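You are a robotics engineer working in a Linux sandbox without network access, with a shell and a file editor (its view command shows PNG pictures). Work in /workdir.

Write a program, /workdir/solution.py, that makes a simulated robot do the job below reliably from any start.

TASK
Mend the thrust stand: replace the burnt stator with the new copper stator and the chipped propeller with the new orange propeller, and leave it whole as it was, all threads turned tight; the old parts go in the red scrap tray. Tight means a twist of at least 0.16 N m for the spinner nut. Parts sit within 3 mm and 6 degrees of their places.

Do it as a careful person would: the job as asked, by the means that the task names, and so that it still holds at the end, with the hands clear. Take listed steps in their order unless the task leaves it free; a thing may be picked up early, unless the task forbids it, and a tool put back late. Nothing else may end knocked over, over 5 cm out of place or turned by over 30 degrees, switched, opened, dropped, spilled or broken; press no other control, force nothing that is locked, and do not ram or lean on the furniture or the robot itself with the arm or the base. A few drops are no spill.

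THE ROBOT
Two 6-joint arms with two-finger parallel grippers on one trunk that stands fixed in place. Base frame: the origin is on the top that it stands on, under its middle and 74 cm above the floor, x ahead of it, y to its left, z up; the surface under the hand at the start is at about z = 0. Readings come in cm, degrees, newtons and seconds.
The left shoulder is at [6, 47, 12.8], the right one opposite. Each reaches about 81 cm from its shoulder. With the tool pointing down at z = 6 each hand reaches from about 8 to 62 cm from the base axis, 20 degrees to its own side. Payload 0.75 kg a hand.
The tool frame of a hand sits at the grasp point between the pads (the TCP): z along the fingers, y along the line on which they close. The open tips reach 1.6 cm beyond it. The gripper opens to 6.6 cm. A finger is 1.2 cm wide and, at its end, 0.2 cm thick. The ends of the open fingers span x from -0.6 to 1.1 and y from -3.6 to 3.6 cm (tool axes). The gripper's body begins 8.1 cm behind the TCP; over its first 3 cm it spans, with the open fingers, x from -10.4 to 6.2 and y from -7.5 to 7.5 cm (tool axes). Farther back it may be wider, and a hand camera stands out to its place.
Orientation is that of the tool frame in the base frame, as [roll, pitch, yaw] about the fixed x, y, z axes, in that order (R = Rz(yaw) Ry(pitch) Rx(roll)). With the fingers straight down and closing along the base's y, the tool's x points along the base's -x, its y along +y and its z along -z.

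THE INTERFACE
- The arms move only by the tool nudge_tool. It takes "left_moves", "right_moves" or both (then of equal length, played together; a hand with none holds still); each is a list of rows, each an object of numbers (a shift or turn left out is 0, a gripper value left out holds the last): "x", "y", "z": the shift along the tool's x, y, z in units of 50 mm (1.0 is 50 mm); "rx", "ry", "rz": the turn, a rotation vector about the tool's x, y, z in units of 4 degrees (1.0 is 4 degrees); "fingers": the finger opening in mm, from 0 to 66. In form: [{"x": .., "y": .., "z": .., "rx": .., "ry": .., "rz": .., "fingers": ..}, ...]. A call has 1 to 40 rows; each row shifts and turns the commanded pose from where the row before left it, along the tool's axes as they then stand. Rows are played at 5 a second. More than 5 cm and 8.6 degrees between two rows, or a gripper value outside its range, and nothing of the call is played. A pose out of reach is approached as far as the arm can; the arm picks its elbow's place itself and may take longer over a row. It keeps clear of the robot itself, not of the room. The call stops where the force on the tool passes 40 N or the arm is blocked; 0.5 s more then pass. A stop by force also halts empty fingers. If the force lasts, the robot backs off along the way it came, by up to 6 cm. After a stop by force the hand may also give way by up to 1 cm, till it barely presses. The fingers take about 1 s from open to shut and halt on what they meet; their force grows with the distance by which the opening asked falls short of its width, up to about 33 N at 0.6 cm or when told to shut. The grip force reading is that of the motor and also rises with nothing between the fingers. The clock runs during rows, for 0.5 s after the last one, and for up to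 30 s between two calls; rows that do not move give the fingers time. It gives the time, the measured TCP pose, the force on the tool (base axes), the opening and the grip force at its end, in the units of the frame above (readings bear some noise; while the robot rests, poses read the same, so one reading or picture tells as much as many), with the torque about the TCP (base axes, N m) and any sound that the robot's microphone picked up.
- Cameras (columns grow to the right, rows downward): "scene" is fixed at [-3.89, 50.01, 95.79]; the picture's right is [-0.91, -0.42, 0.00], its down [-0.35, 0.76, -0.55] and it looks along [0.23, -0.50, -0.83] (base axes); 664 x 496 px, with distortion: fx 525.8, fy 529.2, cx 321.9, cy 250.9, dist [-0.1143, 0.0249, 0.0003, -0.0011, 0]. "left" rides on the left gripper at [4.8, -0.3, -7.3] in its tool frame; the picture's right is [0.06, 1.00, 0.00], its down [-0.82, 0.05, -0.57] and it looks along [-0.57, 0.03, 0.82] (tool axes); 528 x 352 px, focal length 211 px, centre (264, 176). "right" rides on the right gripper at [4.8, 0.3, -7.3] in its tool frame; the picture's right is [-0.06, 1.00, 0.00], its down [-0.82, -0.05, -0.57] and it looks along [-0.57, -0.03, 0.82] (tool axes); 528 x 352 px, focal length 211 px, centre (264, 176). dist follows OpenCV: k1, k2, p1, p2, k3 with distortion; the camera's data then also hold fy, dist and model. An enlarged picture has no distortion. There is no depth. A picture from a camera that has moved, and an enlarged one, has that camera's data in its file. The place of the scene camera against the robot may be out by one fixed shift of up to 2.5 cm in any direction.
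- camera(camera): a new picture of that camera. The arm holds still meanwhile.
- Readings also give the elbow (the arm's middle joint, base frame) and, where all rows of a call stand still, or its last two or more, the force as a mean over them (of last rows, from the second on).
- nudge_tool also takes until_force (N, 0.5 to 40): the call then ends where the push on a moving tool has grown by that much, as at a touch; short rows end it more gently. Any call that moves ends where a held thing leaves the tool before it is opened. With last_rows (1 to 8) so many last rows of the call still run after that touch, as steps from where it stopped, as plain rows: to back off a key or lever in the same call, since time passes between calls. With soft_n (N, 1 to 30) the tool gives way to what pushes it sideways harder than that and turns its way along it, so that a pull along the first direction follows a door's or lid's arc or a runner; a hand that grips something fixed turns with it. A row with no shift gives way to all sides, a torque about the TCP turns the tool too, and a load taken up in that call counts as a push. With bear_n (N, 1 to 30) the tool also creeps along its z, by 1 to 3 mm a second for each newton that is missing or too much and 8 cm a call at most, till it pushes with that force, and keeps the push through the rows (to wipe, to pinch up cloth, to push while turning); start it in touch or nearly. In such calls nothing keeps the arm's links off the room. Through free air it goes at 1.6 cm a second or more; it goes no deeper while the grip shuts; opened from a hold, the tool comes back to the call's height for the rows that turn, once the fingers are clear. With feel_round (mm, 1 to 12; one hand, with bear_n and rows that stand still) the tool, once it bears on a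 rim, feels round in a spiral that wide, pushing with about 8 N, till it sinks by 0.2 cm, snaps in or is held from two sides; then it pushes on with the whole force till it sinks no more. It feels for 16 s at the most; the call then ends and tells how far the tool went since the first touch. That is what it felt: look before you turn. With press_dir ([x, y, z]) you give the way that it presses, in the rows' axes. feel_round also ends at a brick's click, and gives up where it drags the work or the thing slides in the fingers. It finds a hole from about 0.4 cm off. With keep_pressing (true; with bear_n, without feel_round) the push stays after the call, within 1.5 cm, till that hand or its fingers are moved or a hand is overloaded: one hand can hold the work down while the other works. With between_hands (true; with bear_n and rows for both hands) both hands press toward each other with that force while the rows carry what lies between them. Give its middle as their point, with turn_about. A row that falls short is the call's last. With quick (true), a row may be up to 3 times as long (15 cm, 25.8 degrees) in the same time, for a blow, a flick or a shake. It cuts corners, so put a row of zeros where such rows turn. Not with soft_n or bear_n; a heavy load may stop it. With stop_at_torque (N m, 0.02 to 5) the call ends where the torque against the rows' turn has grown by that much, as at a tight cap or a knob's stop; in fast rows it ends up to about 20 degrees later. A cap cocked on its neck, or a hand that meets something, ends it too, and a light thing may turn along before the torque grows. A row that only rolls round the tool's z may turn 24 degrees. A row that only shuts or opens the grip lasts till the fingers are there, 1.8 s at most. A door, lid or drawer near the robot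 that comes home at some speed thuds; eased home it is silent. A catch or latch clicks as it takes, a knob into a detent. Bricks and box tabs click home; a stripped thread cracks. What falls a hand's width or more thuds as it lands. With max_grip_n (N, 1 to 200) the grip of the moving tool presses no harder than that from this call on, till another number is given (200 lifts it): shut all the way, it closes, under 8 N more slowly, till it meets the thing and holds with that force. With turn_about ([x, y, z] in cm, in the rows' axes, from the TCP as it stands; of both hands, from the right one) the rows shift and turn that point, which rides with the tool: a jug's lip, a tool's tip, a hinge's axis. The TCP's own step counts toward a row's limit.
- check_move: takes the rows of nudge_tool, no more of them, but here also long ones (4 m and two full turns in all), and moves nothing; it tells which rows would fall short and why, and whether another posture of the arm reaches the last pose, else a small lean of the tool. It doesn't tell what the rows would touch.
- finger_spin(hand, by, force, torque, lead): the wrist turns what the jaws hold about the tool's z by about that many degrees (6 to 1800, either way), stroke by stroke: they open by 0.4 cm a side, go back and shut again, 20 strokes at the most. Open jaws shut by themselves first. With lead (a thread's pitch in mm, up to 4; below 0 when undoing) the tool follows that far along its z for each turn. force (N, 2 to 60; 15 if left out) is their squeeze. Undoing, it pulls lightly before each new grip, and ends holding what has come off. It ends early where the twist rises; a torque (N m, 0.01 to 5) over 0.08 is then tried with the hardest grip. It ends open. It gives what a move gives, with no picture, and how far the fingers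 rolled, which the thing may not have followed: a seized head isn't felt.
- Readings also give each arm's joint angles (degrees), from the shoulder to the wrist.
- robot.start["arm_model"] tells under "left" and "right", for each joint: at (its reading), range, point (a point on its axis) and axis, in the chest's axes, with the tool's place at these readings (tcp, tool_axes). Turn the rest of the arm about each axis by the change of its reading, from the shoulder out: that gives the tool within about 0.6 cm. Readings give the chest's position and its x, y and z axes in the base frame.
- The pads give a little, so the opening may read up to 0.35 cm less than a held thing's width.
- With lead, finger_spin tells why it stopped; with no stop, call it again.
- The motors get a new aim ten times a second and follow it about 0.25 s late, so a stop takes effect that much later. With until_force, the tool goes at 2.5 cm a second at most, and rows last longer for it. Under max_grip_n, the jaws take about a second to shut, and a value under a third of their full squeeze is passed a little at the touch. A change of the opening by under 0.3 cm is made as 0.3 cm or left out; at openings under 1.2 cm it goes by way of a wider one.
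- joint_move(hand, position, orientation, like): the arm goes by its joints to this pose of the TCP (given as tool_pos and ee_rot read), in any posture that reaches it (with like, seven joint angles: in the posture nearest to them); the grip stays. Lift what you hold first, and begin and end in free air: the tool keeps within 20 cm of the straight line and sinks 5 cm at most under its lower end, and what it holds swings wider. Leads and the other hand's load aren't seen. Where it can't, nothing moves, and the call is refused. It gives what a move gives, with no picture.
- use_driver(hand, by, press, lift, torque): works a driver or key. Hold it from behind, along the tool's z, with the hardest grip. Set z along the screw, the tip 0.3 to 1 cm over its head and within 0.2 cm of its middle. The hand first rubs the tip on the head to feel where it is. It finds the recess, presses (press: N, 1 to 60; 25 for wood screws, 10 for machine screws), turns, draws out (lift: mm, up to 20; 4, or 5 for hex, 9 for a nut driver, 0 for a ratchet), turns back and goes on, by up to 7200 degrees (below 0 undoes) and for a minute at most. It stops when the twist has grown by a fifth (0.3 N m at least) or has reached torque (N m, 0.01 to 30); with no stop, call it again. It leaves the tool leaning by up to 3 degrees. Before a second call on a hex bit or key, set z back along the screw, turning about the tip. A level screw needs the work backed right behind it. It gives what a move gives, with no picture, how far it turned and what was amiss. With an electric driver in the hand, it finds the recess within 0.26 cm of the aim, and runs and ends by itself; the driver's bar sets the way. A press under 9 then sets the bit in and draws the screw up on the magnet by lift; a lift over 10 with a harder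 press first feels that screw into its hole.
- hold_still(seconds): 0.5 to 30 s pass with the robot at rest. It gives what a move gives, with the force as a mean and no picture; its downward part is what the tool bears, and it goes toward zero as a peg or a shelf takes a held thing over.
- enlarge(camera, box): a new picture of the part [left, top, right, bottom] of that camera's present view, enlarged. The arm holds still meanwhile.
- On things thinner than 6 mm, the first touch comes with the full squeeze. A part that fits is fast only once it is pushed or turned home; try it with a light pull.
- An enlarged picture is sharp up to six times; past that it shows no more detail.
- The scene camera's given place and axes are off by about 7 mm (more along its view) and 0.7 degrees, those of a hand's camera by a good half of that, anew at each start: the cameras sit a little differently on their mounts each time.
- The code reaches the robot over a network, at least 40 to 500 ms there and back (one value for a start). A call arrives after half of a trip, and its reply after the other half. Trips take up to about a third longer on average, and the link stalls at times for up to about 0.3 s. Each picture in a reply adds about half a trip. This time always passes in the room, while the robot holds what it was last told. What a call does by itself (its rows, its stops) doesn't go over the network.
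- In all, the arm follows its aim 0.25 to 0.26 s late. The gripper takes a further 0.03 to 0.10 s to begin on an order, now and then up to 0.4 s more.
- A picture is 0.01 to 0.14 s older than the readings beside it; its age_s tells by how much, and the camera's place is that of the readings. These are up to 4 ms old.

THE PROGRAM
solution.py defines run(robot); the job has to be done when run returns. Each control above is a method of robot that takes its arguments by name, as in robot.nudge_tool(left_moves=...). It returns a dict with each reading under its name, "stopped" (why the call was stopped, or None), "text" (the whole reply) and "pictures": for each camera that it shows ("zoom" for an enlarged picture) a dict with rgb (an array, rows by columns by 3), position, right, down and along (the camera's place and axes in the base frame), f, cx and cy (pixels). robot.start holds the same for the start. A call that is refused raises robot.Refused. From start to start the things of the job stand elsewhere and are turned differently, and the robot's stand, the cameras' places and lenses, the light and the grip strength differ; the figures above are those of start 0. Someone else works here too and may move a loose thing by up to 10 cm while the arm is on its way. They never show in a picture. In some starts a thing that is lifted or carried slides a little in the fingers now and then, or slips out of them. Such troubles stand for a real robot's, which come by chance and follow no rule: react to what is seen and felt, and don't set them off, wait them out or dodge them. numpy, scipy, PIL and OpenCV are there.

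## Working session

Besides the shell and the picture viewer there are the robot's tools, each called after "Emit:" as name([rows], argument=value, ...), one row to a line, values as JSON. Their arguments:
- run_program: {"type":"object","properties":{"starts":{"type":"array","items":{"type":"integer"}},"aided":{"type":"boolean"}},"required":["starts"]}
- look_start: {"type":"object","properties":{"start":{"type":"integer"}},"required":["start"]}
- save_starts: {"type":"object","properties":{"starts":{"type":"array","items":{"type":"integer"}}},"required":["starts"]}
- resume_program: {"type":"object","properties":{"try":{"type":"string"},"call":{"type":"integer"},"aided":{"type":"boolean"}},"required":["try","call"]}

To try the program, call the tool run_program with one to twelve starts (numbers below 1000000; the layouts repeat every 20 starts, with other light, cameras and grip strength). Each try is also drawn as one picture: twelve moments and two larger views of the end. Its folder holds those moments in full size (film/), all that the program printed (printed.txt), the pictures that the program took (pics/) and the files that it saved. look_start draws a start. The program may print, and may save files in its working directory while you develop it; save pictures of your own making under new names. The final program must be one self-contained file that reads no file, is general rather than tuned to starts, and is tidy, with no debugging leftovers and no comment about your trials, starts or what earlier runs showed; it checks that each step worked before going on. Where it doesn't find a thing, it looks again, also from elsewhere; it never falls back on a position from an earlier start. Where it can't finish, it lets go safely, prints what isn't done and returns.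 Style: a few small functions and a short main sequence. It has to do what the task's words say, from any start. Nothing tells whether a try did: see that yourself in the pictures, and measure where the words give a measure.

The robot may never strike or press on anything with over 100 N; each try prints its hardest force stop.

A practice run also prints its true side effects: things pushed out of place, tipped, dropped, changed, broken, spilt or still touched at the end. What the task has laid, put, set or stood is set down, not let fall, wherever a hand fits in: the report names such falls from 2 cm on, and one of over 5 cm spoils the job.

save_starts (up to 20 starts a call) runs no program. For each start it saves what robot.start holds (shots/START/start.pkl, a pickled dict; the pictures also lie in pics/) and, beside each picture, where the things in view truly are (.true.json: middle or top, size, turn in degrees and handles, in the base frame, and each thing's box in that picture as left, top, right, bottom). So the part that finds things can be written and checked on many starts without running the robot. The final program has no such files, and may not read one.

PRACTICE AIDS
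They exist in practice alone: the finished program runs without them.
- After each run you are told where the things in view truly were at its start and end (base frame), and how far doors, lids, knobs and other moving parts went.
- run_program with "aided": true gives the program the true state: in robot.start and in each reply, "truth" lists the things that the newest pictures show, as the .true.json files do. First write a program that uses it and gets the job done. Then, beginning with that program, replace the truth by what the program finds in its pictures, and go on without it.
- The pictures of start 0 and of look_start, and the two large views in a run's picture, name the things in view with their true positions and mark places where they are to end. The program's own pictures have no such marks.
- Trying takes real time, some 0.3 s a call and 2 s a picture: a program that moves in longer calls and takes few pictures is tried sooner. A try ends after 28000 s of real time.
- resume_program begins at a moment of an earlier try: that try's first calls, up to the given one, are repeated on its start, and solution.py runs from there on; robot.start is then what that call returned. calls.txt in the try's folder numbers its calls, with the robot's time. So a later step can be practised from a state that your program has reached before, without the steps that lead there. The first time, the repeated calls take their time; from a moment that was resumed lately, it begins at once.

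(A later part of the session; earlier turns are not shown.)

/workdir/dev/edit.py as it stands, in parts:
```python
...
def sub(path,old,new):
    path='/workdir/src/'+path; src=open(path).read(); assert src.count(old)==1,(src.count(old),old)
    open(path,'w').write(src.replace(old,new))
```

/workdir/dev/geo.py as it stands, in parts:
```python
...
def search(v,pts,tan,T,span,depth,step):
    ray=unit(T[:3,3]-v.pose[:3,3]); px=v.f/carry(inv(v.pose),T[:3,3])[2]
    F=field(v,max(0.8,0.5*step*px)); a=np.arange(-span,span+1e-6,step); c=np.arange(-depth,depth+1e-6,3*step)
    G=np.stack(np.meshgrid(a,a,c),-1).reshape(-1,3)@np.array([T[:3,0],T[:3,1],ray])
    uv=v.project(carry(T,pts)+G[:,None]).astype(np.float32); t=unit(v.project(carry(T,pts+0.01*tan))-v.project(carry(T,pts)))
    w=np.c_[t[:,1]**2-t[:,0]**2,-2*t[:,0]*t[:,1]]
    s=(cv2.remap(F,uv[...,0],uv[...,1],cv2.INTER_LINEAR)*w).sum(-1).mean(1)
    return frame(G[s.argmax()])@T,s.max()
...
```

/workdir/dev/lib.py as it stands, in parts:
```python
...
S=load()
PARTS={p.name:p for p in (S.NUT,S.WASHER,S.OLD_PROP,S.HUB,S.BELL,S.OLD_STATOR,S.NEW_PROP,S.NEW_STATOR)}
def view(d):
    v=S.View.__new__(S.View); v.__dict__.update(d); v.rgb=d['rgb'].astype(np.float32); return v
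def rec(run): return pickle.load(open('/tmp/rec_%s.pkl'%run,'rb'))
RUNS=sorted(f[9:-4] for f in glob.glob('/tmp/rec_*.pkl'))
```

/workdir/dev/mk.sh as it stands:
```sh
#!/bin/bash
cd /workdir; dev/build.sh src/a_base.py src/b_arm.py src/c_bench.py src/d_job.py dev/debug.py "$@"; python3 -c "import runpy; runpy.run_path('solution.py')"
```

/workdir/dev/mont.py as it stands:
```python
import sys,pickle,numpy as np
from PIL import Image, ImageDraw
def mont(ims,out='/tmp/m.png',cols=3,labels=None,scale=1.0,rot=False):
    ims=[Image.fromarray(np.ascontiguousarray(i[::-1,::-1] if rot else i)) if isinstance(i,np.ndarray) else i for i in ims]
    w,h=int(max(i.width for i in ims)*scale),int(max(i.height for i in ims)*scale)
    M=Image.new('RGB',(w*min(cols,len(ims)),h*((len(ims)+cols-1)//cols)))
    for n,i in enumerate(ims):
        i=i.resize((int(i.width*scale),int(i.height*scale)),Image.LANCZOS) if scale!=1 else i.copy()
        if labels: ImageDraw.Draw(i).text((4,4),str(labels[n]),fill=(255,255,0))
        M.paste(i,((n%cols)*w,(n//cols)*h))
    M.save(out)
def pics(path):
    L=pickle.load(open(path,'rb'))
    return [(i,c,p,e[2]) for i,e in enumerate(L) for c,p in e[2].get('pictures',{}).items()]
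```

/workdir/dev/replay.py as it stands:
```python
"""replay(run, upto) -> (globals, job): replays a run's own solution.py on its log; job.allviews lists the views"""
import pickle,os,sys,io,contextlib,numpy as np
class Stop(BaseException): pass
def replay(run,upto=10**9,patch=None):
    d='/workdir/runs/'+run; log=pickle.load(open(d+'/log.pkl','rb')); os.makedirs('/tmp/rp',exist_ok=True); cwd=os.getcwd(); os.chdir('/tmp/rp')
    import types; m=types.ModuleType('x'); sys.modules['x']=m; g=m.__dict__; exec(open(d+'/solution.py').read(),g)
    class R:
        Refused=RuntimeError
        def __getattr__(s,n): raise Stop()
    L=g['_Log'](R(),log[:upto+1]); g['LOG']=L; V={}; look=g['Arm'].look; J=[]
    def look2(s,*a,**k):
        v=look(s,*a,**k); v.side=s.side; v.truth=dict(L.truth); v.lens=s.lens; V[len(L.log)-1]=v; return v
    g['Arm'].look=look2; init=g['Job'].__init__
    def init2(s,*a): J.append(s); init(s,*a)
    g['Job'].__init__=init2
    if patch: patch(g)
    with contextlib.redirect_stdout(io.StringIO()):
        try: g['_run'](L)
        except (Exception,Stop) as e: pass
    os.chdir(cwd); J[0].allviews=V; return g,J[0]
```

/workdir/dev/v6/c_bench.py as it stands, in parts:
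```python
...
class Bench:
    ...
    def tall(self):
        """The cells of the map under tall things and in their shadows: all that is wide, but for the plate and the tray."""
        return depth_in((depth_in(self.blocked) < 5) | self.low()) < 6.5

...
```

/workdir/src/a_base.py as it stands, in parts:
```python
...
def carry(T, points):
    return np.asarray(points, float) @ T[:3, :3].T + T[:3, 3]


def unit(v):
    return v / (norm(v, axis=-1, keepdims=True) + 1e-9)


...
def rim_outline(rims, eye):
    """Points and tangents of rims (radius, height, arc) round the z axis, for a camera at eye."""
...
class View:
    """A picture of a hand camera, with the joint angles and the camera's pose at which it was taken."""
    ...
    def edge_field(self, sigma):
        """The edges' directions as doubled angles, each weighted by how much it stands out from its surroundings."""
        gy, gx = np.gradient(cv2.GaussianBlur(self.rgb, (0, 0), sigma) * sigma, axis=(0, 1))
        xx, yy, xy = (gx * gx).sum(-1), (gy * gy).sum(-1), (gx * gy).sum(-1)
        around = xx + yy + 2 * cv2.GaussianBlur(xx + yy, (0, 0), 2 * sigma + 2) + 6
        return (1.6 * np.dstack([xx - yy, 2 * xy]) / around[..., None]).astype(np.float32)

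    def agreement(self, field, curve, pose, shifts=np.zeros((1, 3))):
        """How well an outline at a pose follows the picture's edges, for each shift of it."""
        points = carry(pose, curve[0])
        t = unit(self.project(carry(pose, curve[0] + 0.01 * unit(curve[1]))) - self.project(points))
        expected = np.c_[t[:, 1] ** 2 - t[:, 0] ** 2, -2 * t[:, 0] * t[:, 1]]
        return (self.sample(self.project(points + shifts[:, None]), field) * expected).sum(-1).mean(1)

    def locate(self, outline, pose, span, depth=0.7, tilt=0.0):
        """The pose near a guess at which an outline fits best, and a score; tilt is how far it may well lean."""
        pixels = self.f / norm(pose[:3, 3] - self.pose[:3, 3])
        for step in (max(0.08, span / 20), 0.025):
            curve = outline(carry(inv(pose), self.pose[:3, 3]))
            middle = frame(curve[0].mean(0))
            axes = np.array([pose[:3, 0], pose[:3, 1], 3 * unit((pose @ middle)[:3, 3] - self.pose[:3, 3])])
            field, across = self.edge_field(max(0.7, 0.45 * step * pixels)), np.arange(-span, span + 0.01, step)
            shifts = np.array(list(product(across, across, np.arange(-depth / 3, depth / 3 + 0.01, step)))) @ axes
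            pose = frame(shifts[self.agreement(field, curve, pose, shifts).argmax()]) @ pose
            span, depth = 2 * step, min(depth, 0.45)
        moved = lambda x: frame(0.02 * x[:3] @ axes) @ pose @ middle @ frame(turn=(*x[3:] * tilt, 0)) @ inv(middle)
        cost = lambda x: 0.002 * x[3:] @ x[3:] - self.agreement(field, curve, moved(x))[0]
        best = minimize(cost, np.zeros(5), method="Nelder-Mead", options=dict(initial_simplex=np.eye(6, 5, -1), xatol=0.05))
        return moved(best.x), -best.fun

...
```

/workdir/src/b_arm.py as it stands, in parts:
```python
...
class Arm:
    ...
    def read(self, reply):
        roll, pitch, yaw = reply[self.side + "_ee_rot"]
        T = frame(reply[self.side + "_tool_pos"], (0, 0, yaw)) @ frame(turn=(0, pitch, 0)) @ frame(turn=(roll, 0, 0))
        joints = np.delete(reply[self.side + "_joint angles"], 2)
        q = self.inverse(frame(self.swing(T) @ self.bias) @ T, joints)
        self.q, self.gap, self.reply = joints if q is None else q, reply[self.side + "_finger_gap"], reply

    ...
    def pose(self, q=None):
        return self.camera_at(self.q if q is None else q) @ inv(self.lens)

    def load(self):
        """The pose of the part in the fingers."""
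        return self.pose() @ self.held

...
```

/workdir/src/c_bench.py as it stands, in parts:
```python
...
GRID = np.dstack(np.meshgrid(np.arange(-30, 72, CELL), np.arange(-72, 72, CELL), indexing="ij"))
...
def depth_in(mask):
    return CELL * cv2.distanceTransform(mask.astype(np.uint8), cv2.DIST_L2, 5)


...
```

View /tmp/m.png

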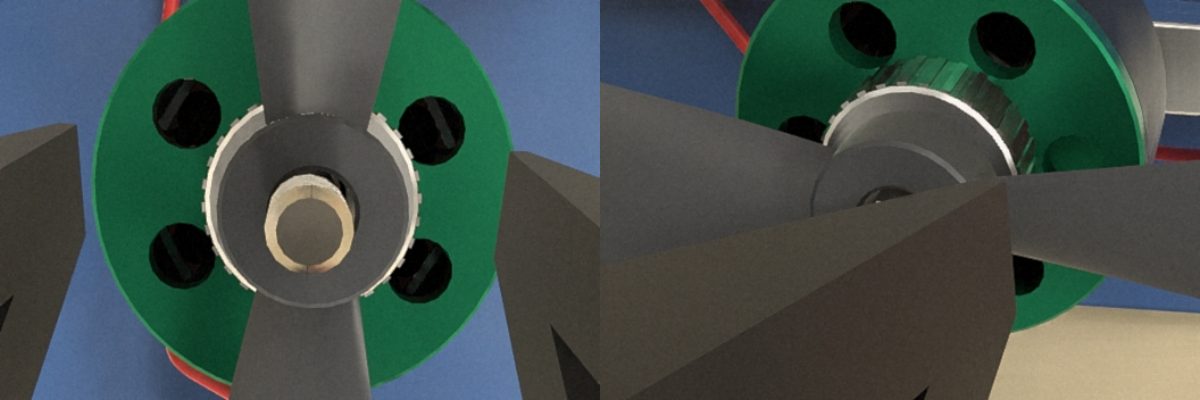

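```bash
cd /workdir && cat > dev/grips.py <<'E'
import re, glob, numpy as np, sys, collections
rows=collections.defaultdict(list)
for f in sorted(glob.glob('runs/0*/out.txt')):
    if int(f[5:8])<19: continue
    T=open(f).read().split('\n')
    for i,l in enumerate(T):
        m=re.search(r'sight_shaft (\S.*\S) -> True score\s+(\S+) d \[(.*)\]',l)
        if not m or i+3>=len(T): continue
        name=m[1]; d=np.array(m[3].split(),float)
        p=re.search(r'-> \((\w+), .* t([\d.]+)>\)',T[i-1]); 
        s=re.search(r'miss \[(.*?)\]',T[i+1])
        h=re.search(r'inspect .*?<\[(.*?)\].*-> <\[(.*?)\]',T[i+3])
        if not(p and s and h): continue
        dz=np.array(h[2].split(),float)-np.array(h[1].split(),float)
        rows[name].append((p[1]=='left',float(p[2]),d[2],float(s[1].split()[2]),dz[2],float(m[2])))
for k,v in rows.items():
    v=np.array(v); A=np.c_[v[:,2],v[:,3],v[:,1]/30,np.ones(len(v))]
    c=np.linalg.lstsq(A,v[:,4],rcond=None)[0]
    print(k,len(v),'sight z %.2f+-%.2f'%(v[:,2].mean(),v[:,2].std()),'miss %.2f+-%.2f'%(v[:,3].mean(),v[:,3].std()),'held dz %.2f+-%.2f min %.2f'%(v[:,4].mean(),v[:,4].std(),v[:,4].min()),'fit',c.round(2),'score',v[:,5].mean().round(2))
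E
python3 dev/grips.py; ls /tmp/rec_* 2>/dev/null | head -3; cat dev/lib.py | head -40; cat dev/collect.py | head -40
```

```text
red prop washer 60 sight z -0.01+-0.04 miss 0.01+-0.09 held dz -0.02+-0.09 min -0.21 fit [-0.8   0.05  0.01 -0.04] score 0.6
chipped propeller 55 sight z 0.01+-0.06 miss 0.02+-0.10 held dz -0.05+-0.10 min -0.29 fit [-1.    0.23 -0.03 -0.03] score 0.4
knurled drive hub 56 sight z -0.03+-0.16 miss -0.03+-0.09 held dz -0.00+-0.16 min -0.28 fit [-0.88  0.05  0.05 -0.03] score 0.44
motor bell 57 sight z -0.03+-0.05 miss -0.03+-0.09 held dz 0.02+-0.10 min -0.21 fit [-0.49  0.15 -0.12  0.01] score 0.57
burnt stator 47 sight z 0.02+-0.09 miss -0.02+-0.10 held dz -0.06+-0.13 min -0.29 fit [-0.88  0.08 -0.   -0.04] score 0.52
new orange propeller 3 sight z 0.04+-0.04 miss 0.01+-0.04 held dz -0.05+-0.12 min -0.21 fit [-0.26 -2.76  0.   -0.02] score 0.37
/tmp/rec_016_start100.pkl
/tmp/rec_016_start101.pkl
/tmp/rec_016_start102.pkl
import pickle,glob,sys,types,numpy as np
sys.path.insert(0,'/workdir/dev')
from mont import mont
np.set_printoptions(suppress=True,linewidth=200,precision=2)
def load():
    m=types.ModuleType('s'); sys.modules['s']=m
    exec(''.join(open(f).read() for f in sorted(glob.glob('/workdir/src/*.py'))),m.__dict__); return m
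S=load()
PARTS={p.name:p for p in (S.NUT,S.WASHER,S.OLD_PROP,S.HUB,S.BELL,S.OLD_STATOR,S.NEW_PROP,S.NEW_STATOR)}
def view(d):
    v=S.View.__new__(S.View); v.__dict__.update(d); v.rgb=d['rgb'].astype(np.float32); return v
def rec(run): return pickle.load(open('/tmp/rec_%s.pkl'%run,'rb'))
RUNS=sorted(f[9:-4] for f in glob.glob('/tmp/rec_*.pkl'))
"""collect.py RUN...: replays and stores all views (uint8) and recognise calls in /tmp/rec_RUN.pkl"""
import sys,pickle,numpy as np
sys.path.insert(0,'/workdir/dev')
from replay import replay
for run in sys.argv[1:]:
    REC=[]
    def patch(g):
        V=g['View']; rec=V.recognise
        def r2(s,part,pose,span,depth=0.7,tilt=0.0,*more):
            loc=V.locate; box=[]
            def l2(s,*a,**k):
                r=loc(s,*a,**k); box.append(r); return r
            V.locate=l2
            try: out=rec(s,part,pose,span,depth,tilt,*more)
            finally: V.locate=loc
            REC.append(dict(call=len(g['LOG'].log)-1,part=part.name,guess=pose,span=span,depth=depth,tilt=tilt,pose=box[0][0],score=box[0][1],ok=out is not None,truth=g['LOG'].truth.get(part.name)))
            return out
        V.recognise=r2
    g,J=replay(run,patch=patch)
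    views={k:dict(rgb=v.rgb.astype(np.uint8),f=v.f,centre=v.centre,pose=v.pose,q=v.q,side=v.side,truth=v.truth,lens=v.lens) for k,v in J.allviews.items()}
    pickle.dump(dict(rec=REC,views=views,stand=J.stand,tray=J.tray,blocked=J.blocked),open('/tmp/rec_%s.pkl'%run,'wb'))
    print(run,len(REC),len(views),flush=True)
```

```bash
cd /workdir && cat > dev/seats.py <<'E'
import re, glob, numpy as np, sys, collections
rows=[]
for f in sorted(glob.glob('runs/0*/out.txt')):
    if int(f[5:8])<19: continue
    T=open(f).read().split('\n'); d=None
    for i,l in enumerate(T):
        m=re.search(r'sight_shaft -> (\w+) score\s+(\S+) d \[(.*)\]',l)
        if m: d=np.array(m[3].split(),float); ok=m[1]=='True'; sc=float(m[2]); n=0; fails=0
        if d is not None and re.search(r' enter .*-> False',l): fails+=1
        m=re.search(r'run_down .*-> True \[(.*)\]',l)
        if m and d is not None: rows.append((*d,ok,sc,fails,*np.array(m[1].split(),float))); d=None
v=np.array(rows); print(len(v),'ok',v[:,3].mean(),'d mean',v[:,:3].mean(0).round(2),'sd',v[:,:3].std(0).round(2))
g=v[abs(v[:,8])<0.6]
print('seat z vs sight z',np.polyfit(g[:,2],g[:,8],1).round(2),'sd',g[:,8].std().round(2))
for lo,hi in ((0,.05),(.05,.1),(.1,.2),(.2,1)):
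    s=(abs(v[:,2])>=lo)&(abs(v[:,2])<hi); print(lo,hi,s.sum(),'any fail',(v[s,5]>0).mean().round(2),'mean fails',v[s,5].mean().round(2))
E
python3 dev/seats.py
```

```text
220 ok 1.0 d mean [-0.04 -0.05  0.07] sd [0.11 0.12 0.09]
seat z vs sight z [-0.14 -0.01] sd 0.15
0 0.05 73 any fail 0.23 mean fails 0.52
0.05 0.1 53 any fail 0.32 mean fails 0.57
0.1 0.2 77 any fail 0.38 mean fails 1.03
0.2 1 17 any fail 0.53 mean fails 1.76
```

```bash
cd /workdir && cat > dev/seats2.py <<'E'
import re, glob, numpy as np, sys, collections
rows=collections.defaultdict(list)
for f in sorted(glob.glob('runs/0*/out.txt')):
    if int(f[5:8])<19: continue
    T=open(f).read().split('\n'); d=None
    for i,l in enumerate(T):
        m=re.search(r'sight_shaft -> (\w+) score\s+(\S+) d \[(.*)\]',l)
        if m: d=np.array(m[3].split(),float)
        m=re.search(r'confirm_on_shaft (.*) -> True',l)
        if m and d is not None:
            h=re.search(r'inspect .*?<\[(.*?)\].*-> <\[(.*?)\]',T[i-1])
            rows[m[1]].append((*d,*(np.array(h[2].split(),float)-np.array(h[1].split(),float)))); d=None
for k,v in rows.items():
    v=np.array(v); print(k,len(v),'sight z %.2f+-%.2f'%(v[:,2].mean(),v[:,2].std()),'part z (nominal) %.2f+-%.2f'%((v[:,2]+v[:,5]).mean(),(v[:,2]+v[:,5]).std()),'slope',np.polyfit(v[:,2],v[:,2]+v[:,5],1).round(2), 'lateral resid',np.hypot(v[:,3],v[:,4]).mean().round(3), 'corr(lat,|dz|)',np.corrcoef(np.hypot(v[:,3],v[:,4]),abs(v[:,5]))[0,1].round(2))
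E
python3 dev/seats2.py
```

```text
new copper stator 44 sight z 0.07+-0.09 part z (nominal) 0.02+-0.13 slope [0.07 0.01] lateral resid 0.079 corr(lat,|dz|) -0.02
motor bell 44 sight z 0.07+-0.09 part z (nominal) -0.02+-0.04 slope [ 0.19 -0.03] lateral resid 0.07 corr(lat,|dz|) -0.14
knurled drive hub 44 sight z 0.10+-0.06 part z (nominal) 0.01+-0.07 slope [-0.05  0.01] lateral resid 0.071 corr(lat,|dz|) 0.27
red prop washer 43 sight z 0.06+-0.08 part z (nominal) -0.02+-0.04 slope [-0.02 -0.02] lateral resid 0.063 corr(lat,|dz|) 0.19
new orange propeller 44 sight z 0.06+-0.08 part z (nominal) 0.04+-0.09 slope [-0.05  0.04] lateral resid 0.062 corr(lat,|dz|) 0.01
```

```bash
cd /workdir && cat dev/replay.py && cat dev/edit.py && mkdir -p dev/v7 && cp src/*.py dev/v7/
```

```text
"""replay(run, upto) -> (globals, job): replays a run's own solution.py on its log; job.allviews lists the views"""
import pickle,os,sys,io,contextlib,numpy as np
class Stop(BaseException): pass
def replay(run,upto=10**9,patch=None):
    d='/workdir/runs/'+run; log=pickle.load(open(d+'/log.pkl','rb')); os.makedirs('/tmp/rp',exist_ok=True); cwd=os.getcwd(); os.chdir('/tmp/rp')
    import types; m=types.ModuleType('x'); sys.modules['x']=m; g=m.__dict__; exec(open(d+'/solution.py').read(),g)
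    class R:
        Refused=RuntimeError
        def __getattr__(s,n): raise Stop()
    L=g['_Log'](R(),log[:upto+1]); g['LOG']=L; V={}; look=g['Arm'].look; J=[]
    def look2(s,*a,**k):
        v=look(s,*a,**k); v.side=s.side; v.truth=dict(L.truth); v.lens=s.lens; V[len(L.log)-1]=v; return v
    g['Arm'].look=look2; init=g['Job'].__init__
    def init2(s,*a): J.append(s); init(s,*a)
    g['Job'].__init__=init2
    if patch: patch(g)
    with contextlib.redirect_stdout(io.StringIO()):
        try: g['_run'](L)
        except (Exception,Stop) as e: pass
    os.chdir(cwd); J[0].allviews=V; return g,J[0]
import re
def swap(path,name,new):
    path='/workdir/src/'+path; src=open(path).read()
    m=re.search(r'^    def %s\(.*?(?=\n\n    (def|#|@) ?|\n\n\n|\Z)'%name,src,re.S|re.M); assert m,name
    tail=src[m.end():]
    open(path,'w').write(src[:m.start()]+new.strip('\n')+(tail if tail else '\n'))
def sub(path,old,new):
    path='/workdir/src/'+path; src=open(path).read(); assert src.count(old)==1,(src.count(old),old)
    open(path,'w').write(src.replace(old,new))
```

```bash
cd /workdir && cat > dev/t_fixz.py <<'E'
import sys,numpy as np,glob
sys.path.insert(0,'/workdir/dev')
from multiprocessing import Pool
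def one(run):
    from replay import replay
    out=[]; ex={}
    def patch(g):
        import lib; S=lib.S
        B=g['Bench']; V=g['View']; old=B.sight_shaft; conf=B.confirm_on_shaft; ins=B.inspect; last=[None]; dm=B.draw_map
        def ss(s,top=None):
            loc=V.locate; box=[]
            def l2(v,outline,pose,span,depth,*a):
                r=loc(v,outline,pose,span,depth,*a); box.append((r,S.View.locate(v,outline,pose,span,0))); return r
            V.locate=l2
            try: r=old(s,top)
            finally: V.locate=loc
            last[0]=box[0]; out.append(('score',top.name if top else 'shaft',box[0][0][1],box[0][1][1],*(box[0][1][0]-box[0][0][0])[:3,3])); return r
        def i2(s,part,pose,*a,**k):
            r=ins(s,part,pose,*a,**k)
            if k.get('least')==0.25 and r is not None and last[0] and part.name in('motor bell','red prop washer'):
                out.append(('lat',part.name,*[np.linalg.norm((r-x[0])[:2,3]) for x in last[0]]))
            return r
        def d2(s,views):
            dm(s,views); ex.update(blocked=s.blocked.copy(),tall=s.tall.copy(),stand=s.stand,tray=s.tray)
        B.sight_shaft=ss; B.inspect=i2; B.draw_map=d2
    replay(run,patch=patch); return run,out,ex
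if __name__=='__main__':
    import pickle
    runs=sorted(r[5:] for r in glob.glob('runs/024_*'))
    with Pool(2,maxtasksperchild=1) as p: R=p.map(one,runs,1)
    pickle.dump(R,open('/tmp/fixz.pkl','wb'))
    o=sum((r[1] for r in R),[])
    for n in sorted({x[1] for x in o if x[0]=='score'}):
        v=np.array([x[2:] for x in o if x[0]=='score' and x[1]==n]); print(n,len(v),'score free %.2f min %.2f fixed %.2f min %.2f'%(v[:,0].mean(),v[:,0].min(),v[:,1].mean(),v[:,1].min()),'shift max',np.hypot(v[:,2],v[:,3]).max().round(2))
    v=np.array([x[2:] for x in o if x[0]=='lat']); print('lateral free/fixed',len(v),v.mean(0),v.max(0))
E
python3 - <<'E'
import sys; sys.path.insert(0,'dev')
from edit import *
sub('a_base.py','''3 * unit((pose @ middle)[:3, 3] - self.pose[:3, 3])])''','''3 * (depth > 0) * unit((pose @ middle - self.pose)[:3, 3])])''')
E
time python3 dev/t_fixz.py
```

```text
burnt stator 10 score free 0.53 min 0.44 fixed 0.51 min 0.41 shift max 0.05
chipped propeller 11 score free 0.41 min 0.29 fixed 0.40 min 0.28 shift max 0.08
knurled drive hub 10 score free 0.44 min 0.34 fixed 0.39 min 0.30 shift max 0.16
motor bell 11 score free 0.58 min 0.53 fixed 0.57 min 0.51 shift max 0.03
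red prop washer 12 score free 0.62 min 0.56 fixed 0.61 min 0.53 shift max 0.02
shaft 69 score free 0.64 min 0.33 fixed 0.61 min 0.16 shift max 0.8
lateral free/fixed 21 [0.07267406 0.11364292] [0.16606794 0.61890206]
real	6m10.837s
user	11m7.402s
sys	0m22.553s
```

```bash
cd /workdir && python3 - <<'E'
import pickle,numpy as np
np.set_printoptions(suppress=True,precision=2,linewidth=200)
R=pickle.load(open('/tmp/fixz.pkl','rb'))
for run,o,ex in R:
    for x in o:
        if x[0]=='score' and x[1]=='shaft' and (np.hypot(x[4],x[5])>0.12 or x[3]<0.47): print(run,np.array(x[2:]))
v=np.array([x[2:] for r in R for x in r[1] if x[0]=='lat']); print(v.T)
E
grep -h "sight_shaft ->" runs/024_start15{6,9}/out.txt | sed 's/  */ /g'
```

```text
024_start150 [ 0.69  0.6  -0.13  0.01 -0.24]
024_start151 [ 0.71  0.31 -0.2  -0.45 -0.01]
024_start152 [ 0.33  0.16  0.6  -0.36 -0.42]
024_start152 [ 0.35  0.35 -0.02 -0.06  0.09]
024_start156 [ 0.44  0.65  0.68  0.3  -0.46]
024_start156 [ 0.51  0.6   0.67  0.44 -0.56]
024_start157 [ 0.41  0.43 -0.08  0.16 -0.48]
024_start157 [ 0.53  0.3   0.18 -0.04  0.38]
024_start157 [ 0.37  0.57  0.32 -0.63 -0.06]
024_start157 [ 0.35  0.53  0.33 -0.44  0.38]
024_start157 [ 0.54  0.29 -0.5   0.45 -0.01]
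[[0.04 0.11 0.13 0.1  0.01 0.1  0.05 0.08 0.17 0.05 0.08 0.09 0.01 0.03 0.09 0.11 0.06 0.04 0.02 0.1  0.06]
 [0.02 0.1  0.11 0.5  0.01 0.1  0.05 0.09 0.11 0.09 0.08 0.07 0.05 0.04 0.05 0.12 0.62 0.03 0.05 0.1  0.  ]]
 313 sight_shaft -> True score 0.63 d [-0.01 -0.14 0.16]
 386 sight_shaft -> True score 0.69 d [ 0.06 0.01 0.14]
 432 sight_shaft -> True score 0.67 d [-0.04 -0.09 0.15]
 459 sight_shaft -> True score 0.71 d [-0.05 -0.08 0.14]
 498 sight_shaft -> False score 0.44 d [-0.05 -0.08 0.14]
 501 sight_shaft -> True score 0.51 d [-0.76 -0.49 0.56]
 549 sight_shaft -> True score 0.62 d [-0.01 -0.03 0.21]
 576 sight_shaft -> True score 0.69 d [ 0.08 0.07 0.19]
 302 sight_shaft -> True score 0.69 d [ 0.02 -0.07 0.09]
 344 sight_shaft -> True score 0.69 d [ 0.00 -0.09 0.12]
 445 sight_shaft -> True score 0.72 d [-0.10 -0.07 0.02]
 474 sight_shaft -> True score 0.63 d [ 0.05 -0.12 0.16]
 523 sight_shaft -> True score 0.67 d [-0.03 -0.10 0.08]
 556 sight_shaft -> True score 0.57 d [ 0.04 -0.08 0.13]
 613 sight_shaft -> True score 0.61 d [-0.01 -0.03 0.03]
```

```bash
cd /workdir && ls /tmp/rec_* | sed 's/.*rec_//; s/_start.*//' | uniq -c; df -h /tmp | tail -1; nproc; cat > /tmp/c.sh <<'E'
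cd /workdir; for r in 024_start15{0,1,2,3,4,5,6,7,8,9} 024_start16{0,1}; do echo $r; done | xargs -P2 -n1 python3 dev/collect.py
E
time bash /tmp/c.sh
```

```text
     12 016
     12 019
     12 020
/dev/vda        252G   16G   66G  20% /
2
024_start150 66 122
024_start151 67 123
024_start152 69 126
024_start153 67 128
024_start154 65 121
024_start155 66 122
024_start157 70 130
024_start156 75 136
024_start158 65 119
024_start159 70 131
024_start160 23 66
024_start161 36 133
real	5m35.594s
user	9m55.880s
sys	0m21.116s
```

```bash
cd /workdir && cat > dev/mkshaft.py <<'E'
import re,pickle,sys; sys.path.insert(0,'dev')
from lib import *
D=[]
for run in RUNS:
    if run<'019': continue
    R=rec(run)
    for l in open('runs/%s/out.txt'%run):
        m=re.match(r'\s*(\d+)\s+sight_shaft (.*?) ?-> (\w+) score\s+(\S+) d \[(.*)\]',l)
        if m and int(m[1]) in R['views']:
            v=R['views'][int(m[1])]; D.append(dict(run=run,call=int(m[1]),top=m[2].strip(),ok=m[3],score=float(m[4]),d=np.array(m[5].split(),float),stand=R['stand'],view={k:v[k] for k in('rgb','f','centre','pose','q','side')}))
pickle.dump(D,open('/tmp/shaft.pkl','wb')); print(len(D))
E
python3 dev/mkshaft.py; cat > dev/t_shaft.py <<'E'
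import pickle,sys; sys.path.insert(0,'dev')
from lib import *
from itertools import product
D=pickle.load(open('/tmp/shaft.pkl','rb'))
def rims(d):
    if not d['top']: return S.SHAFT_RIMS
    p=PARTS[d['top']]; return S.SHAFT_RIMS+[(r,z+p.seat,a) for r,z,a in p.rims]
def brute(d,step=0.02,sig=0.025,span=0.7):
    v=view(d['view']); pose=d['stand']; eye=S.carry(S.inv(pose),v.pose[:3,3]); curve=S.rim_outline(rims(d),eye)
    px=v.f/np.linalg.norm(pose[:3,3]+[0,0,14]-v.pose[:3,3])
    a=np.arange(-span,span+.001,step); sh=np.array([(x,y,0) for x,y in product(a,a)])
    sc=v.agreement(v.edge_field(max(.7,sig*px)),curve,pose,sh); k=sc.argmax(); other=sc[np.linalg.norm(sh-sh[k],axis=1)>0.15].max()
    return sh[k],sc[k],other,px
if __name__=='__main__':
    for d in D:
        if d['top']: continue
        v=view(d['view']); r=rims(d); p,s=v.locate(lambda eye:S.rim_outline(r,eye),d['stand'],0.6,0); p=(p-d['stand'])[:3,3]
        b=brute(d); d['b']=b; d['p']=p; d['s']=s
        if np.linalg.norm(p-b[0])>0.06 or b[1]-b[2]<0.12 or np.linalg.norm(d['d'][:2]-b[0][:2])>0.25: print(d['run'],d['call'],'old',d['d'],d['score'],'fixed',p,round(s,2),'brute',b[0],np.round(b[1:],2))
    v=np.array([d['b'][1:] for d in D if not d['top']]); print(len(v),v.mean(0),v.min(0),v.max(0))
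E
time python3 dev/t_shaft.py
```

```text
393
019_start121 412 old [-0.15 -0.12 -0.05] 0.14 fixed [-0.12 -0.43  0.  ] 0.14 brute [-0.7   0.36  0.  ] [  0.19   0.16 111.51]
019_start127 401 old [-0.22 -0.29  0.08] 0.35 fixed [0.41 0.61 0.  ] 0.24 brute [-0.38 -0.18  0.  ] [  0.6    0.38 105.94]
019_start128 384 old [-0.14 -0.24  0.17] 0.16 fixed [-0.09 -0.21  0.  ] 0.14 brute [-0.62 -0.38  0.  ] [  0.16   0.15 111.39]
020_start133 320 old [0. 0. 0.] 0.25 fixed [ 0.03 -0.66  0.  ] 0.18 brute [ 0.06 -0.62  0.  ] [  0.2    0.17 102.98]
020_start133 423 old [-0.08 -0.03  0.04] 0.32 fixed [0.03 0.14 0.  ] 0.29 brute [0.04 0.14 0.  ] [ 0.24  0.21 99.99]
020_start133 486 old [-0.17 -0.36  0.01] 0.44 fixed [-0.19 -0.09  0.  ] 0.35 brute [-0.18 -0.08  0.  ] [  0.46   0.27 120.88]
020_start141 420 old [-0.04 -0.08  0.2 ] 0.32 fixed [-0.13 -0.05  0.  ] 0.32 brute [-0.14 -0.04  0.  ] [ 0.31  0.2  97.04]
020_start142 539 old [-0.06 -0.01  0.15] 0.63 fixed [-0.61 -0.27  0.  ] 0.32 brute [0.02 0.02 0.  ] [  0.6    0.38 115.48]
020_start144 486 old [-0.1  -0.11 -0.02] 0.59 fixed [-0.11 -0.11  0.  ] 0.58 brute [-0.12 -0.12  0.  ] [  0.61   0.49 118.64]
020_start146 511 old [0.05 0.09 0.16] 0.37 fixed [0.5  0.29 0.  ] 0.34 brute [-0.02  0.12  0.  ] [  0.53   0.4  116.66]
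020_start146 514 old [0.03 0.14 0.08] 0.64 fixed [0.49 0.4  0.  ] 0.34 brute [0.   0.12 0.  ] [  0.56   0.45 113.13]
024_start151 452 old [-0.25  0.26  0.01] 0.71 fixed [-0.45 -0.19  0.  ] 0.31 brute [-0.26  0.26  0.  ] [  0.64   0.31 119.09]
024_start152 371 old [-0.11 -0.03 -0.04] 0.33 fixed [ 0.63 -0.25  0.  ] 0.16 brute [ 0.52 -0.18  0.  ] [ 0.22  0.19 96.82]
024_start156 501 old [-0.76 -0.49  0.56] 0.51 fixed [-0.09 -0.05  0.  ] 0.6 brute [-0.08 -0.04  0.  ] [  0.56   0.49 106.35]
024_start157 391 old [ 0.33  0.48 -0.38] 0.53 fixed [0.51 0.45 0.  ] 0.3 brute [ 0.   -0.22  0.  ] [  0.7    0.52 118.81]
024_start157 522 old [ 0.   -0.19  0.01] 0.54 fixed [-0.5   0.27  0.  ] 0.29 brute [ 0.   -0.18  0.  ] [  0.65   0.4  111.44]
221 [  0.63   0.27 110.15] [ 0.16  0.15 92.98] [  0.77   0.52 121.78]
real	0m45.091s
user	0m39.710s
sys	0m5.935s
```

```bash
cd /workdir && cat > dev/t_shaft2.py <<'E'
import sys; sys.path.insert(0,'dev')
from t_shaft import *
import inspect,re,time
src=open('src/a_base.py').read(); m=re.search(r'^    def locate\(.*?(?=\n\n    def )',src,re.S|re.M)[0]
import textwrap
def variant(expr):
    g=dict(S.__dict__); exec(textwrap.dedent(m).replace('max(0.08, span / 20)',expr),g); return g['locate']
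B=[brute(d) for d in D]
for expr in ('0.08','0.05','0.04','0.03'):
    f=variant(expr); bad=0; t=time.time(); sc={}
    for d,b in zip(D,B):
        v=view(d['view']); r=rims(d); p,s=f(v,lambda eye:S.rim_outline(r,eye),d['stand'],0.6,0); p=(p-d['stand'])[:3,3]
        sc.setdefault(d['top'],[]).append(s)
        if np.linalg.norm(p-b[0])>0.06 and (b[1]>0.3 or s>0.3): bad+=1; print('  ',expr,d['run'],d['call'],d['top'],p,round(s,2),b[0],np.round(b[1:3],2))
    print(expr,'bad',bad,'t',round((time.time()-t)/len(D),2),{k[:12]:np.percentile(v,[0,5,50]).round(2).tolist() for k,v in sc.items()})
E
time python3 dev/t_shaft2.py | grep -v "   0.08"
```

```text
0.08 bad 11 t 0.11 {'red prop was': [0.46, 0.5, 0.61], 'chipped prop': [0.28, 0.29, 0.37], 'knurled driv': [0.29, 0.3, 0.37], 'motor bell': [0.47, 0.5, 0.56], 'burnt stator': [0.41, 0.42, 0.53], '': [0.14, 0.34, 0.63], 'new orange p': [0.31, 0.31, 0.33]}
   0.05 019_start127 445  [-0.48 -0.54  0.  ] 0.29 [-0.06 -0.04  0.  ] [0.55 0.37]
   0.05 020_start114 477  [-0.45  0.04  0.  ] 0.39 [ 0.12 -0.02  0.  ] [0.73 0.47]
   0.05 020_start145 445 new orange propeller [-0.   -0.03  0.  ] 0.32 [ 0.06 -0.02  0.  ] [0.35 0.19]
   0.05 020_start149 415 new orange propeller [-0.07 -0.06  0.  ] 0.35 [-0.02 -0.1   0.  ] [0.37 0.19]
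   0.05 024_start152 371  [-0.12  0.02  0.  ] 0.3 [ 0.52 -0.18  0.  ] [0.22 0.19]
   0.05 024_start156 224 knurled drive hub [-0.03 -0.04  0.  ] 0.31 [ 0.04 -0.04  0.  ] [0.39 0.15]
   0.05 024_start157 262 burnt stator [-0.1   0.12  0.  ] 0.41 [-0.02  0.1   0.  ] [0.48 0.26]
   0.05 024_start157 516  [-0.29  0.45  0.  ] 0.36 [ 0.02 -0.16  0.  ] [0.59 0.39]
   0.05 024_start158 185 chipped propeller [0.02 0.06 0.  ] 0.36 [-0.04  0.04  0.  ] [0.38 0.25]
0.05 bad 9 t 0.11 {'red prop was': [0.46, 0.51, 0.61], 'chipped prop': [0.28, 0.3, 0.37], 'knurled driv': [0.29, 0.3, 0.37], 'motor bell': [0.47, 0.5, 0.56], 'burnt stator': [0.41, 0.42, 0.53], '': [0.13, 0.39, 0.63], 'new orange p': [0.32, 0.32, 0.34]}
   0.04 019_start114 233 knurled drive hub [-0.02  0.01  0.  ] 0.36 [0.06 0.02 0.  ] [0.39 0.29]
   0.04 020_start145 445 new orange propeller [-0.   -0.03  0.  ] 0.32 [ 0.06 -0.02  0.  ] [0.35 0.19]
   0.04 020_start149 415 new orange propeller [-0.08 -0.06  0.  ] 0.35 [-0.02 -0.1   0.  ] [0.37 0.19]
   0.04 024_start152 371  [-0.12  0.02  0.  ] 0.3 [ 0.52 -0.18  0.  ] [0.22 0.19]
   0.04 024_start157 262 burnt stator [-0.1   0.12  0.  ] 0.41 [-0.02  0.1   0.  ] [0.48 0.26]
   0.04 024_start158 185 chipped propeller [0.02 0.06 0.  ] 0.36 [-0.04  0.04  0.  ] [0.38 0.25]
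0.04 bad 6 t 0.11 {'red prop was': [0.46, 0.5, 0.61], 'chipped prop': [0.29, 0.3, 0.37], 'knurled driv': [0.29, 0.3, 0.37], 'motor bell': [0.47, 0.5, 0.56], 'burnt stator': [0.41, 0.42, 0.53], '': [0.12, 0.43, 0.63], 'new orange p': [0.32, 0.32, 0.33]}
   0.03 019_start114 233 knurled drive hub [-0.02  0.01  0.  ] 0.36 [0.06 0.02 0.  ] [0.39 0.29]
   0.03 020_start145 445 new orange propeller [-0.   -0.03  0.  ] 0.32 [ 0.06 -0.02  0.  ] [0.35 0.19]
   0.03 020_start149 415 new orange propeller [-0.08 -0.06  0.  ] 0.35 [-0.02 -0.1   0.  ] [0.37 0.19]
   0.03 024_start151 225 knurled drive hub [-0.03  0.16  0.  ] 0.33 [-0.1   0.18  0.  ] [0.4  0.15]
   0.03 024_start152 371  [-0.12  0.02  0.  ] 0.3 [ 0.52 -0.18  0.  ] [0.22 0.19]
   0.03 024_start156 224 knurled drive hub [-0.03 -0.03  0.  ] 0.31 [ 0.04 -0.04  0.  ] [0.39 0.15]
   0.03 024_start157 262 burnt stator [-0.1   0.12  0.  ] 0.41 [-0.02  0.1   0.  ] [0.48 0.26]
   0.03 024_start158 185 chipped propeller [0.03 0.06 0.  ] 0.37 [-0.04  0.04  0.  ] [0.38 0.25]
0.03 bad 8 t 0.11 {'red prop was': [0.46, 0.5, 0.61], 'chipped prop': [0.28, 0.3, 0.37], 'knurled driv': [0.29, 0.29, 0.37], 'motor bell': [0.47, 0.5, 0.56], 'burnt stator': [0.41, 0.42, 0.53], '': [0.16, 0.43, 0.63], 'new orange p': [0.32, 0.32, 0.33]}
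real	3m32.022s
user	3m30.760s
sys	0m3.698s
```

```bash
cd /workdir && cat > dev/t_hull.py <<'E'
import pickle,sys,re,cv2; sys.path.insert(0,'dev')
from lib import *
R=pickle.load(open('/tmp/fixz.pkl','rb')); ims=[]
for run,o,ex in R:
    free=(~ex['blocked']).astype(np.uint8)
    hull=cv2.fillConvexPoly(np.zeros_like(free),cv2.convexHull(cv2.findNonZero(free)),1); D=S.depth_in(hull)
    L=pickle.load(open('runs/%s/log.pkl'%run,'rb')); T={}
    for n,k,r in L[:90]:
        for t in r.get('truth') or []:
            if 'centre' in t and t['name'].startswith('new'): T.setdefault(t['name'],t['centre'])
    cell=lambda p:(int((p[0]+30)/.5),int((p[1]+72)/.5))
    print(run,'y range',S.GRID[free>0][:,1].min(),S.GRID[free>0][:,1].max(),'x',S.GRID[free>0][:,0].min(),S.GRID[free>0][:,0].max(),{k[:8]:round(float(D[cell(p)]),1) for k,p in T.items()})
    im=np.dstack([255*ex['tall'],120*free+60*(D>8),80*hull]).astype(np.uint8); ims.append(im[::-1,::-1])
cv2.imwrite('/tmp/m.png',np.vstack([np.hstack(ims[i:i+4]) for i in (0,4,8)])[...,::-1])
E
python3 dev/t_hull.py; python3 - <<'E'
import pickle
L=pickle.load(open('/workdir/runs/024_start161/log.pkl','rb'))
for i in (246,247,248,313,314,325,326): print(i,L[i][2].get('right_tool_pos'),L[i][2].get('right_ee_rot'),L[i][2].get('right_elbow'),L[i][2].get('right_force'))
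E
```

```text
024_start150 y range -68.5 52.5 x -11.0 71.5 {'new copp': 27.0, 'new oran': 31.5}
024_start151 y range -58.0 63.0 x -11.5 71.5 {'new copp': 28.5, 'new oran': 24.0}
024_start152 y range -59.0 62.0 x -8.0 71.5 {'new copp': 54.0, 'new oran': 32.0}
024_start153 y range -58.0 63.5 x -5.5 71.5 {'new copp': 26.5, 'new oran': 15.8}
024_start154 y range -63.0 58.0 x -12.0 71.5 {'new copp': 37.5, 'new oran': 22.5}
024_start155 y range -67.5 54.5 x -13.5 71.5 {'new copp': 31.6, 'new oran': 26.0}
024_start156 y range -63.0 58.0 x -11.5 71.5 {'new copp': 25.5, 'new oran': 37.0}
024_start157 y range -63.0 57.5 x -6.5 71.5 {'new copp': 37.5, 'new oran': 38.5}
024_start158 y range -67.5 54.0 x -13.5 71.5 {'new copp': 22.0, 'new oran': 43.5}
024_start159 y range -64.0 57.0 x -5.5 71.5 {'new copp': 32.0, 'new oran': 27.0}
024_start160 y range -68.0 52.0 x -10.0 71.5 {'new copp': 25.5, 'new oran': 36.8}
024_start161 y range -63.0 57.5 x -6.0 71.5 {'new copp': 29.0, 'new oran': 23.0}
246 [31.89, -38.27, 25.84] [178.4, 0.6, -179.2] [3.19, -47.9, 43.21] [1.8, 0.6, 0.1]
247 [26.87, -56.92, 32.1] [175.8, 1.2, -172.5] [1.61, -44.61, 43.01] [-1.0, 1.6, -0.6]
248 [26.89, -57.06, 32.21] [176.6, 1.0, -173.6] [1.61, -44.61, 43.01] [0.3, -0.1, 1.1]
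313 [40.73, -53.4, 29.97] [179.5, -3.5, 115.7] [12.6, -48.4, 42.58] [-2.7, 0.1, -2.0]
314 [40.23, -53.3, 30.33] [179.5, -4.6, 117.2] [12.5, -48.5, 42.7] [-0.7, 0.0, 0.2]
325 [40.6, -55.7, 31.78] [174.0, 5.9, 135.0] [9.89, -48.12, 43.1] [7.1, -1.5, 5.6]
326 [41.12, -54.75, 32.02] [174.0, 2.0, 131.0] [11.39, -48.42, 42.89] [6.1, -1.4, 4.9]
```

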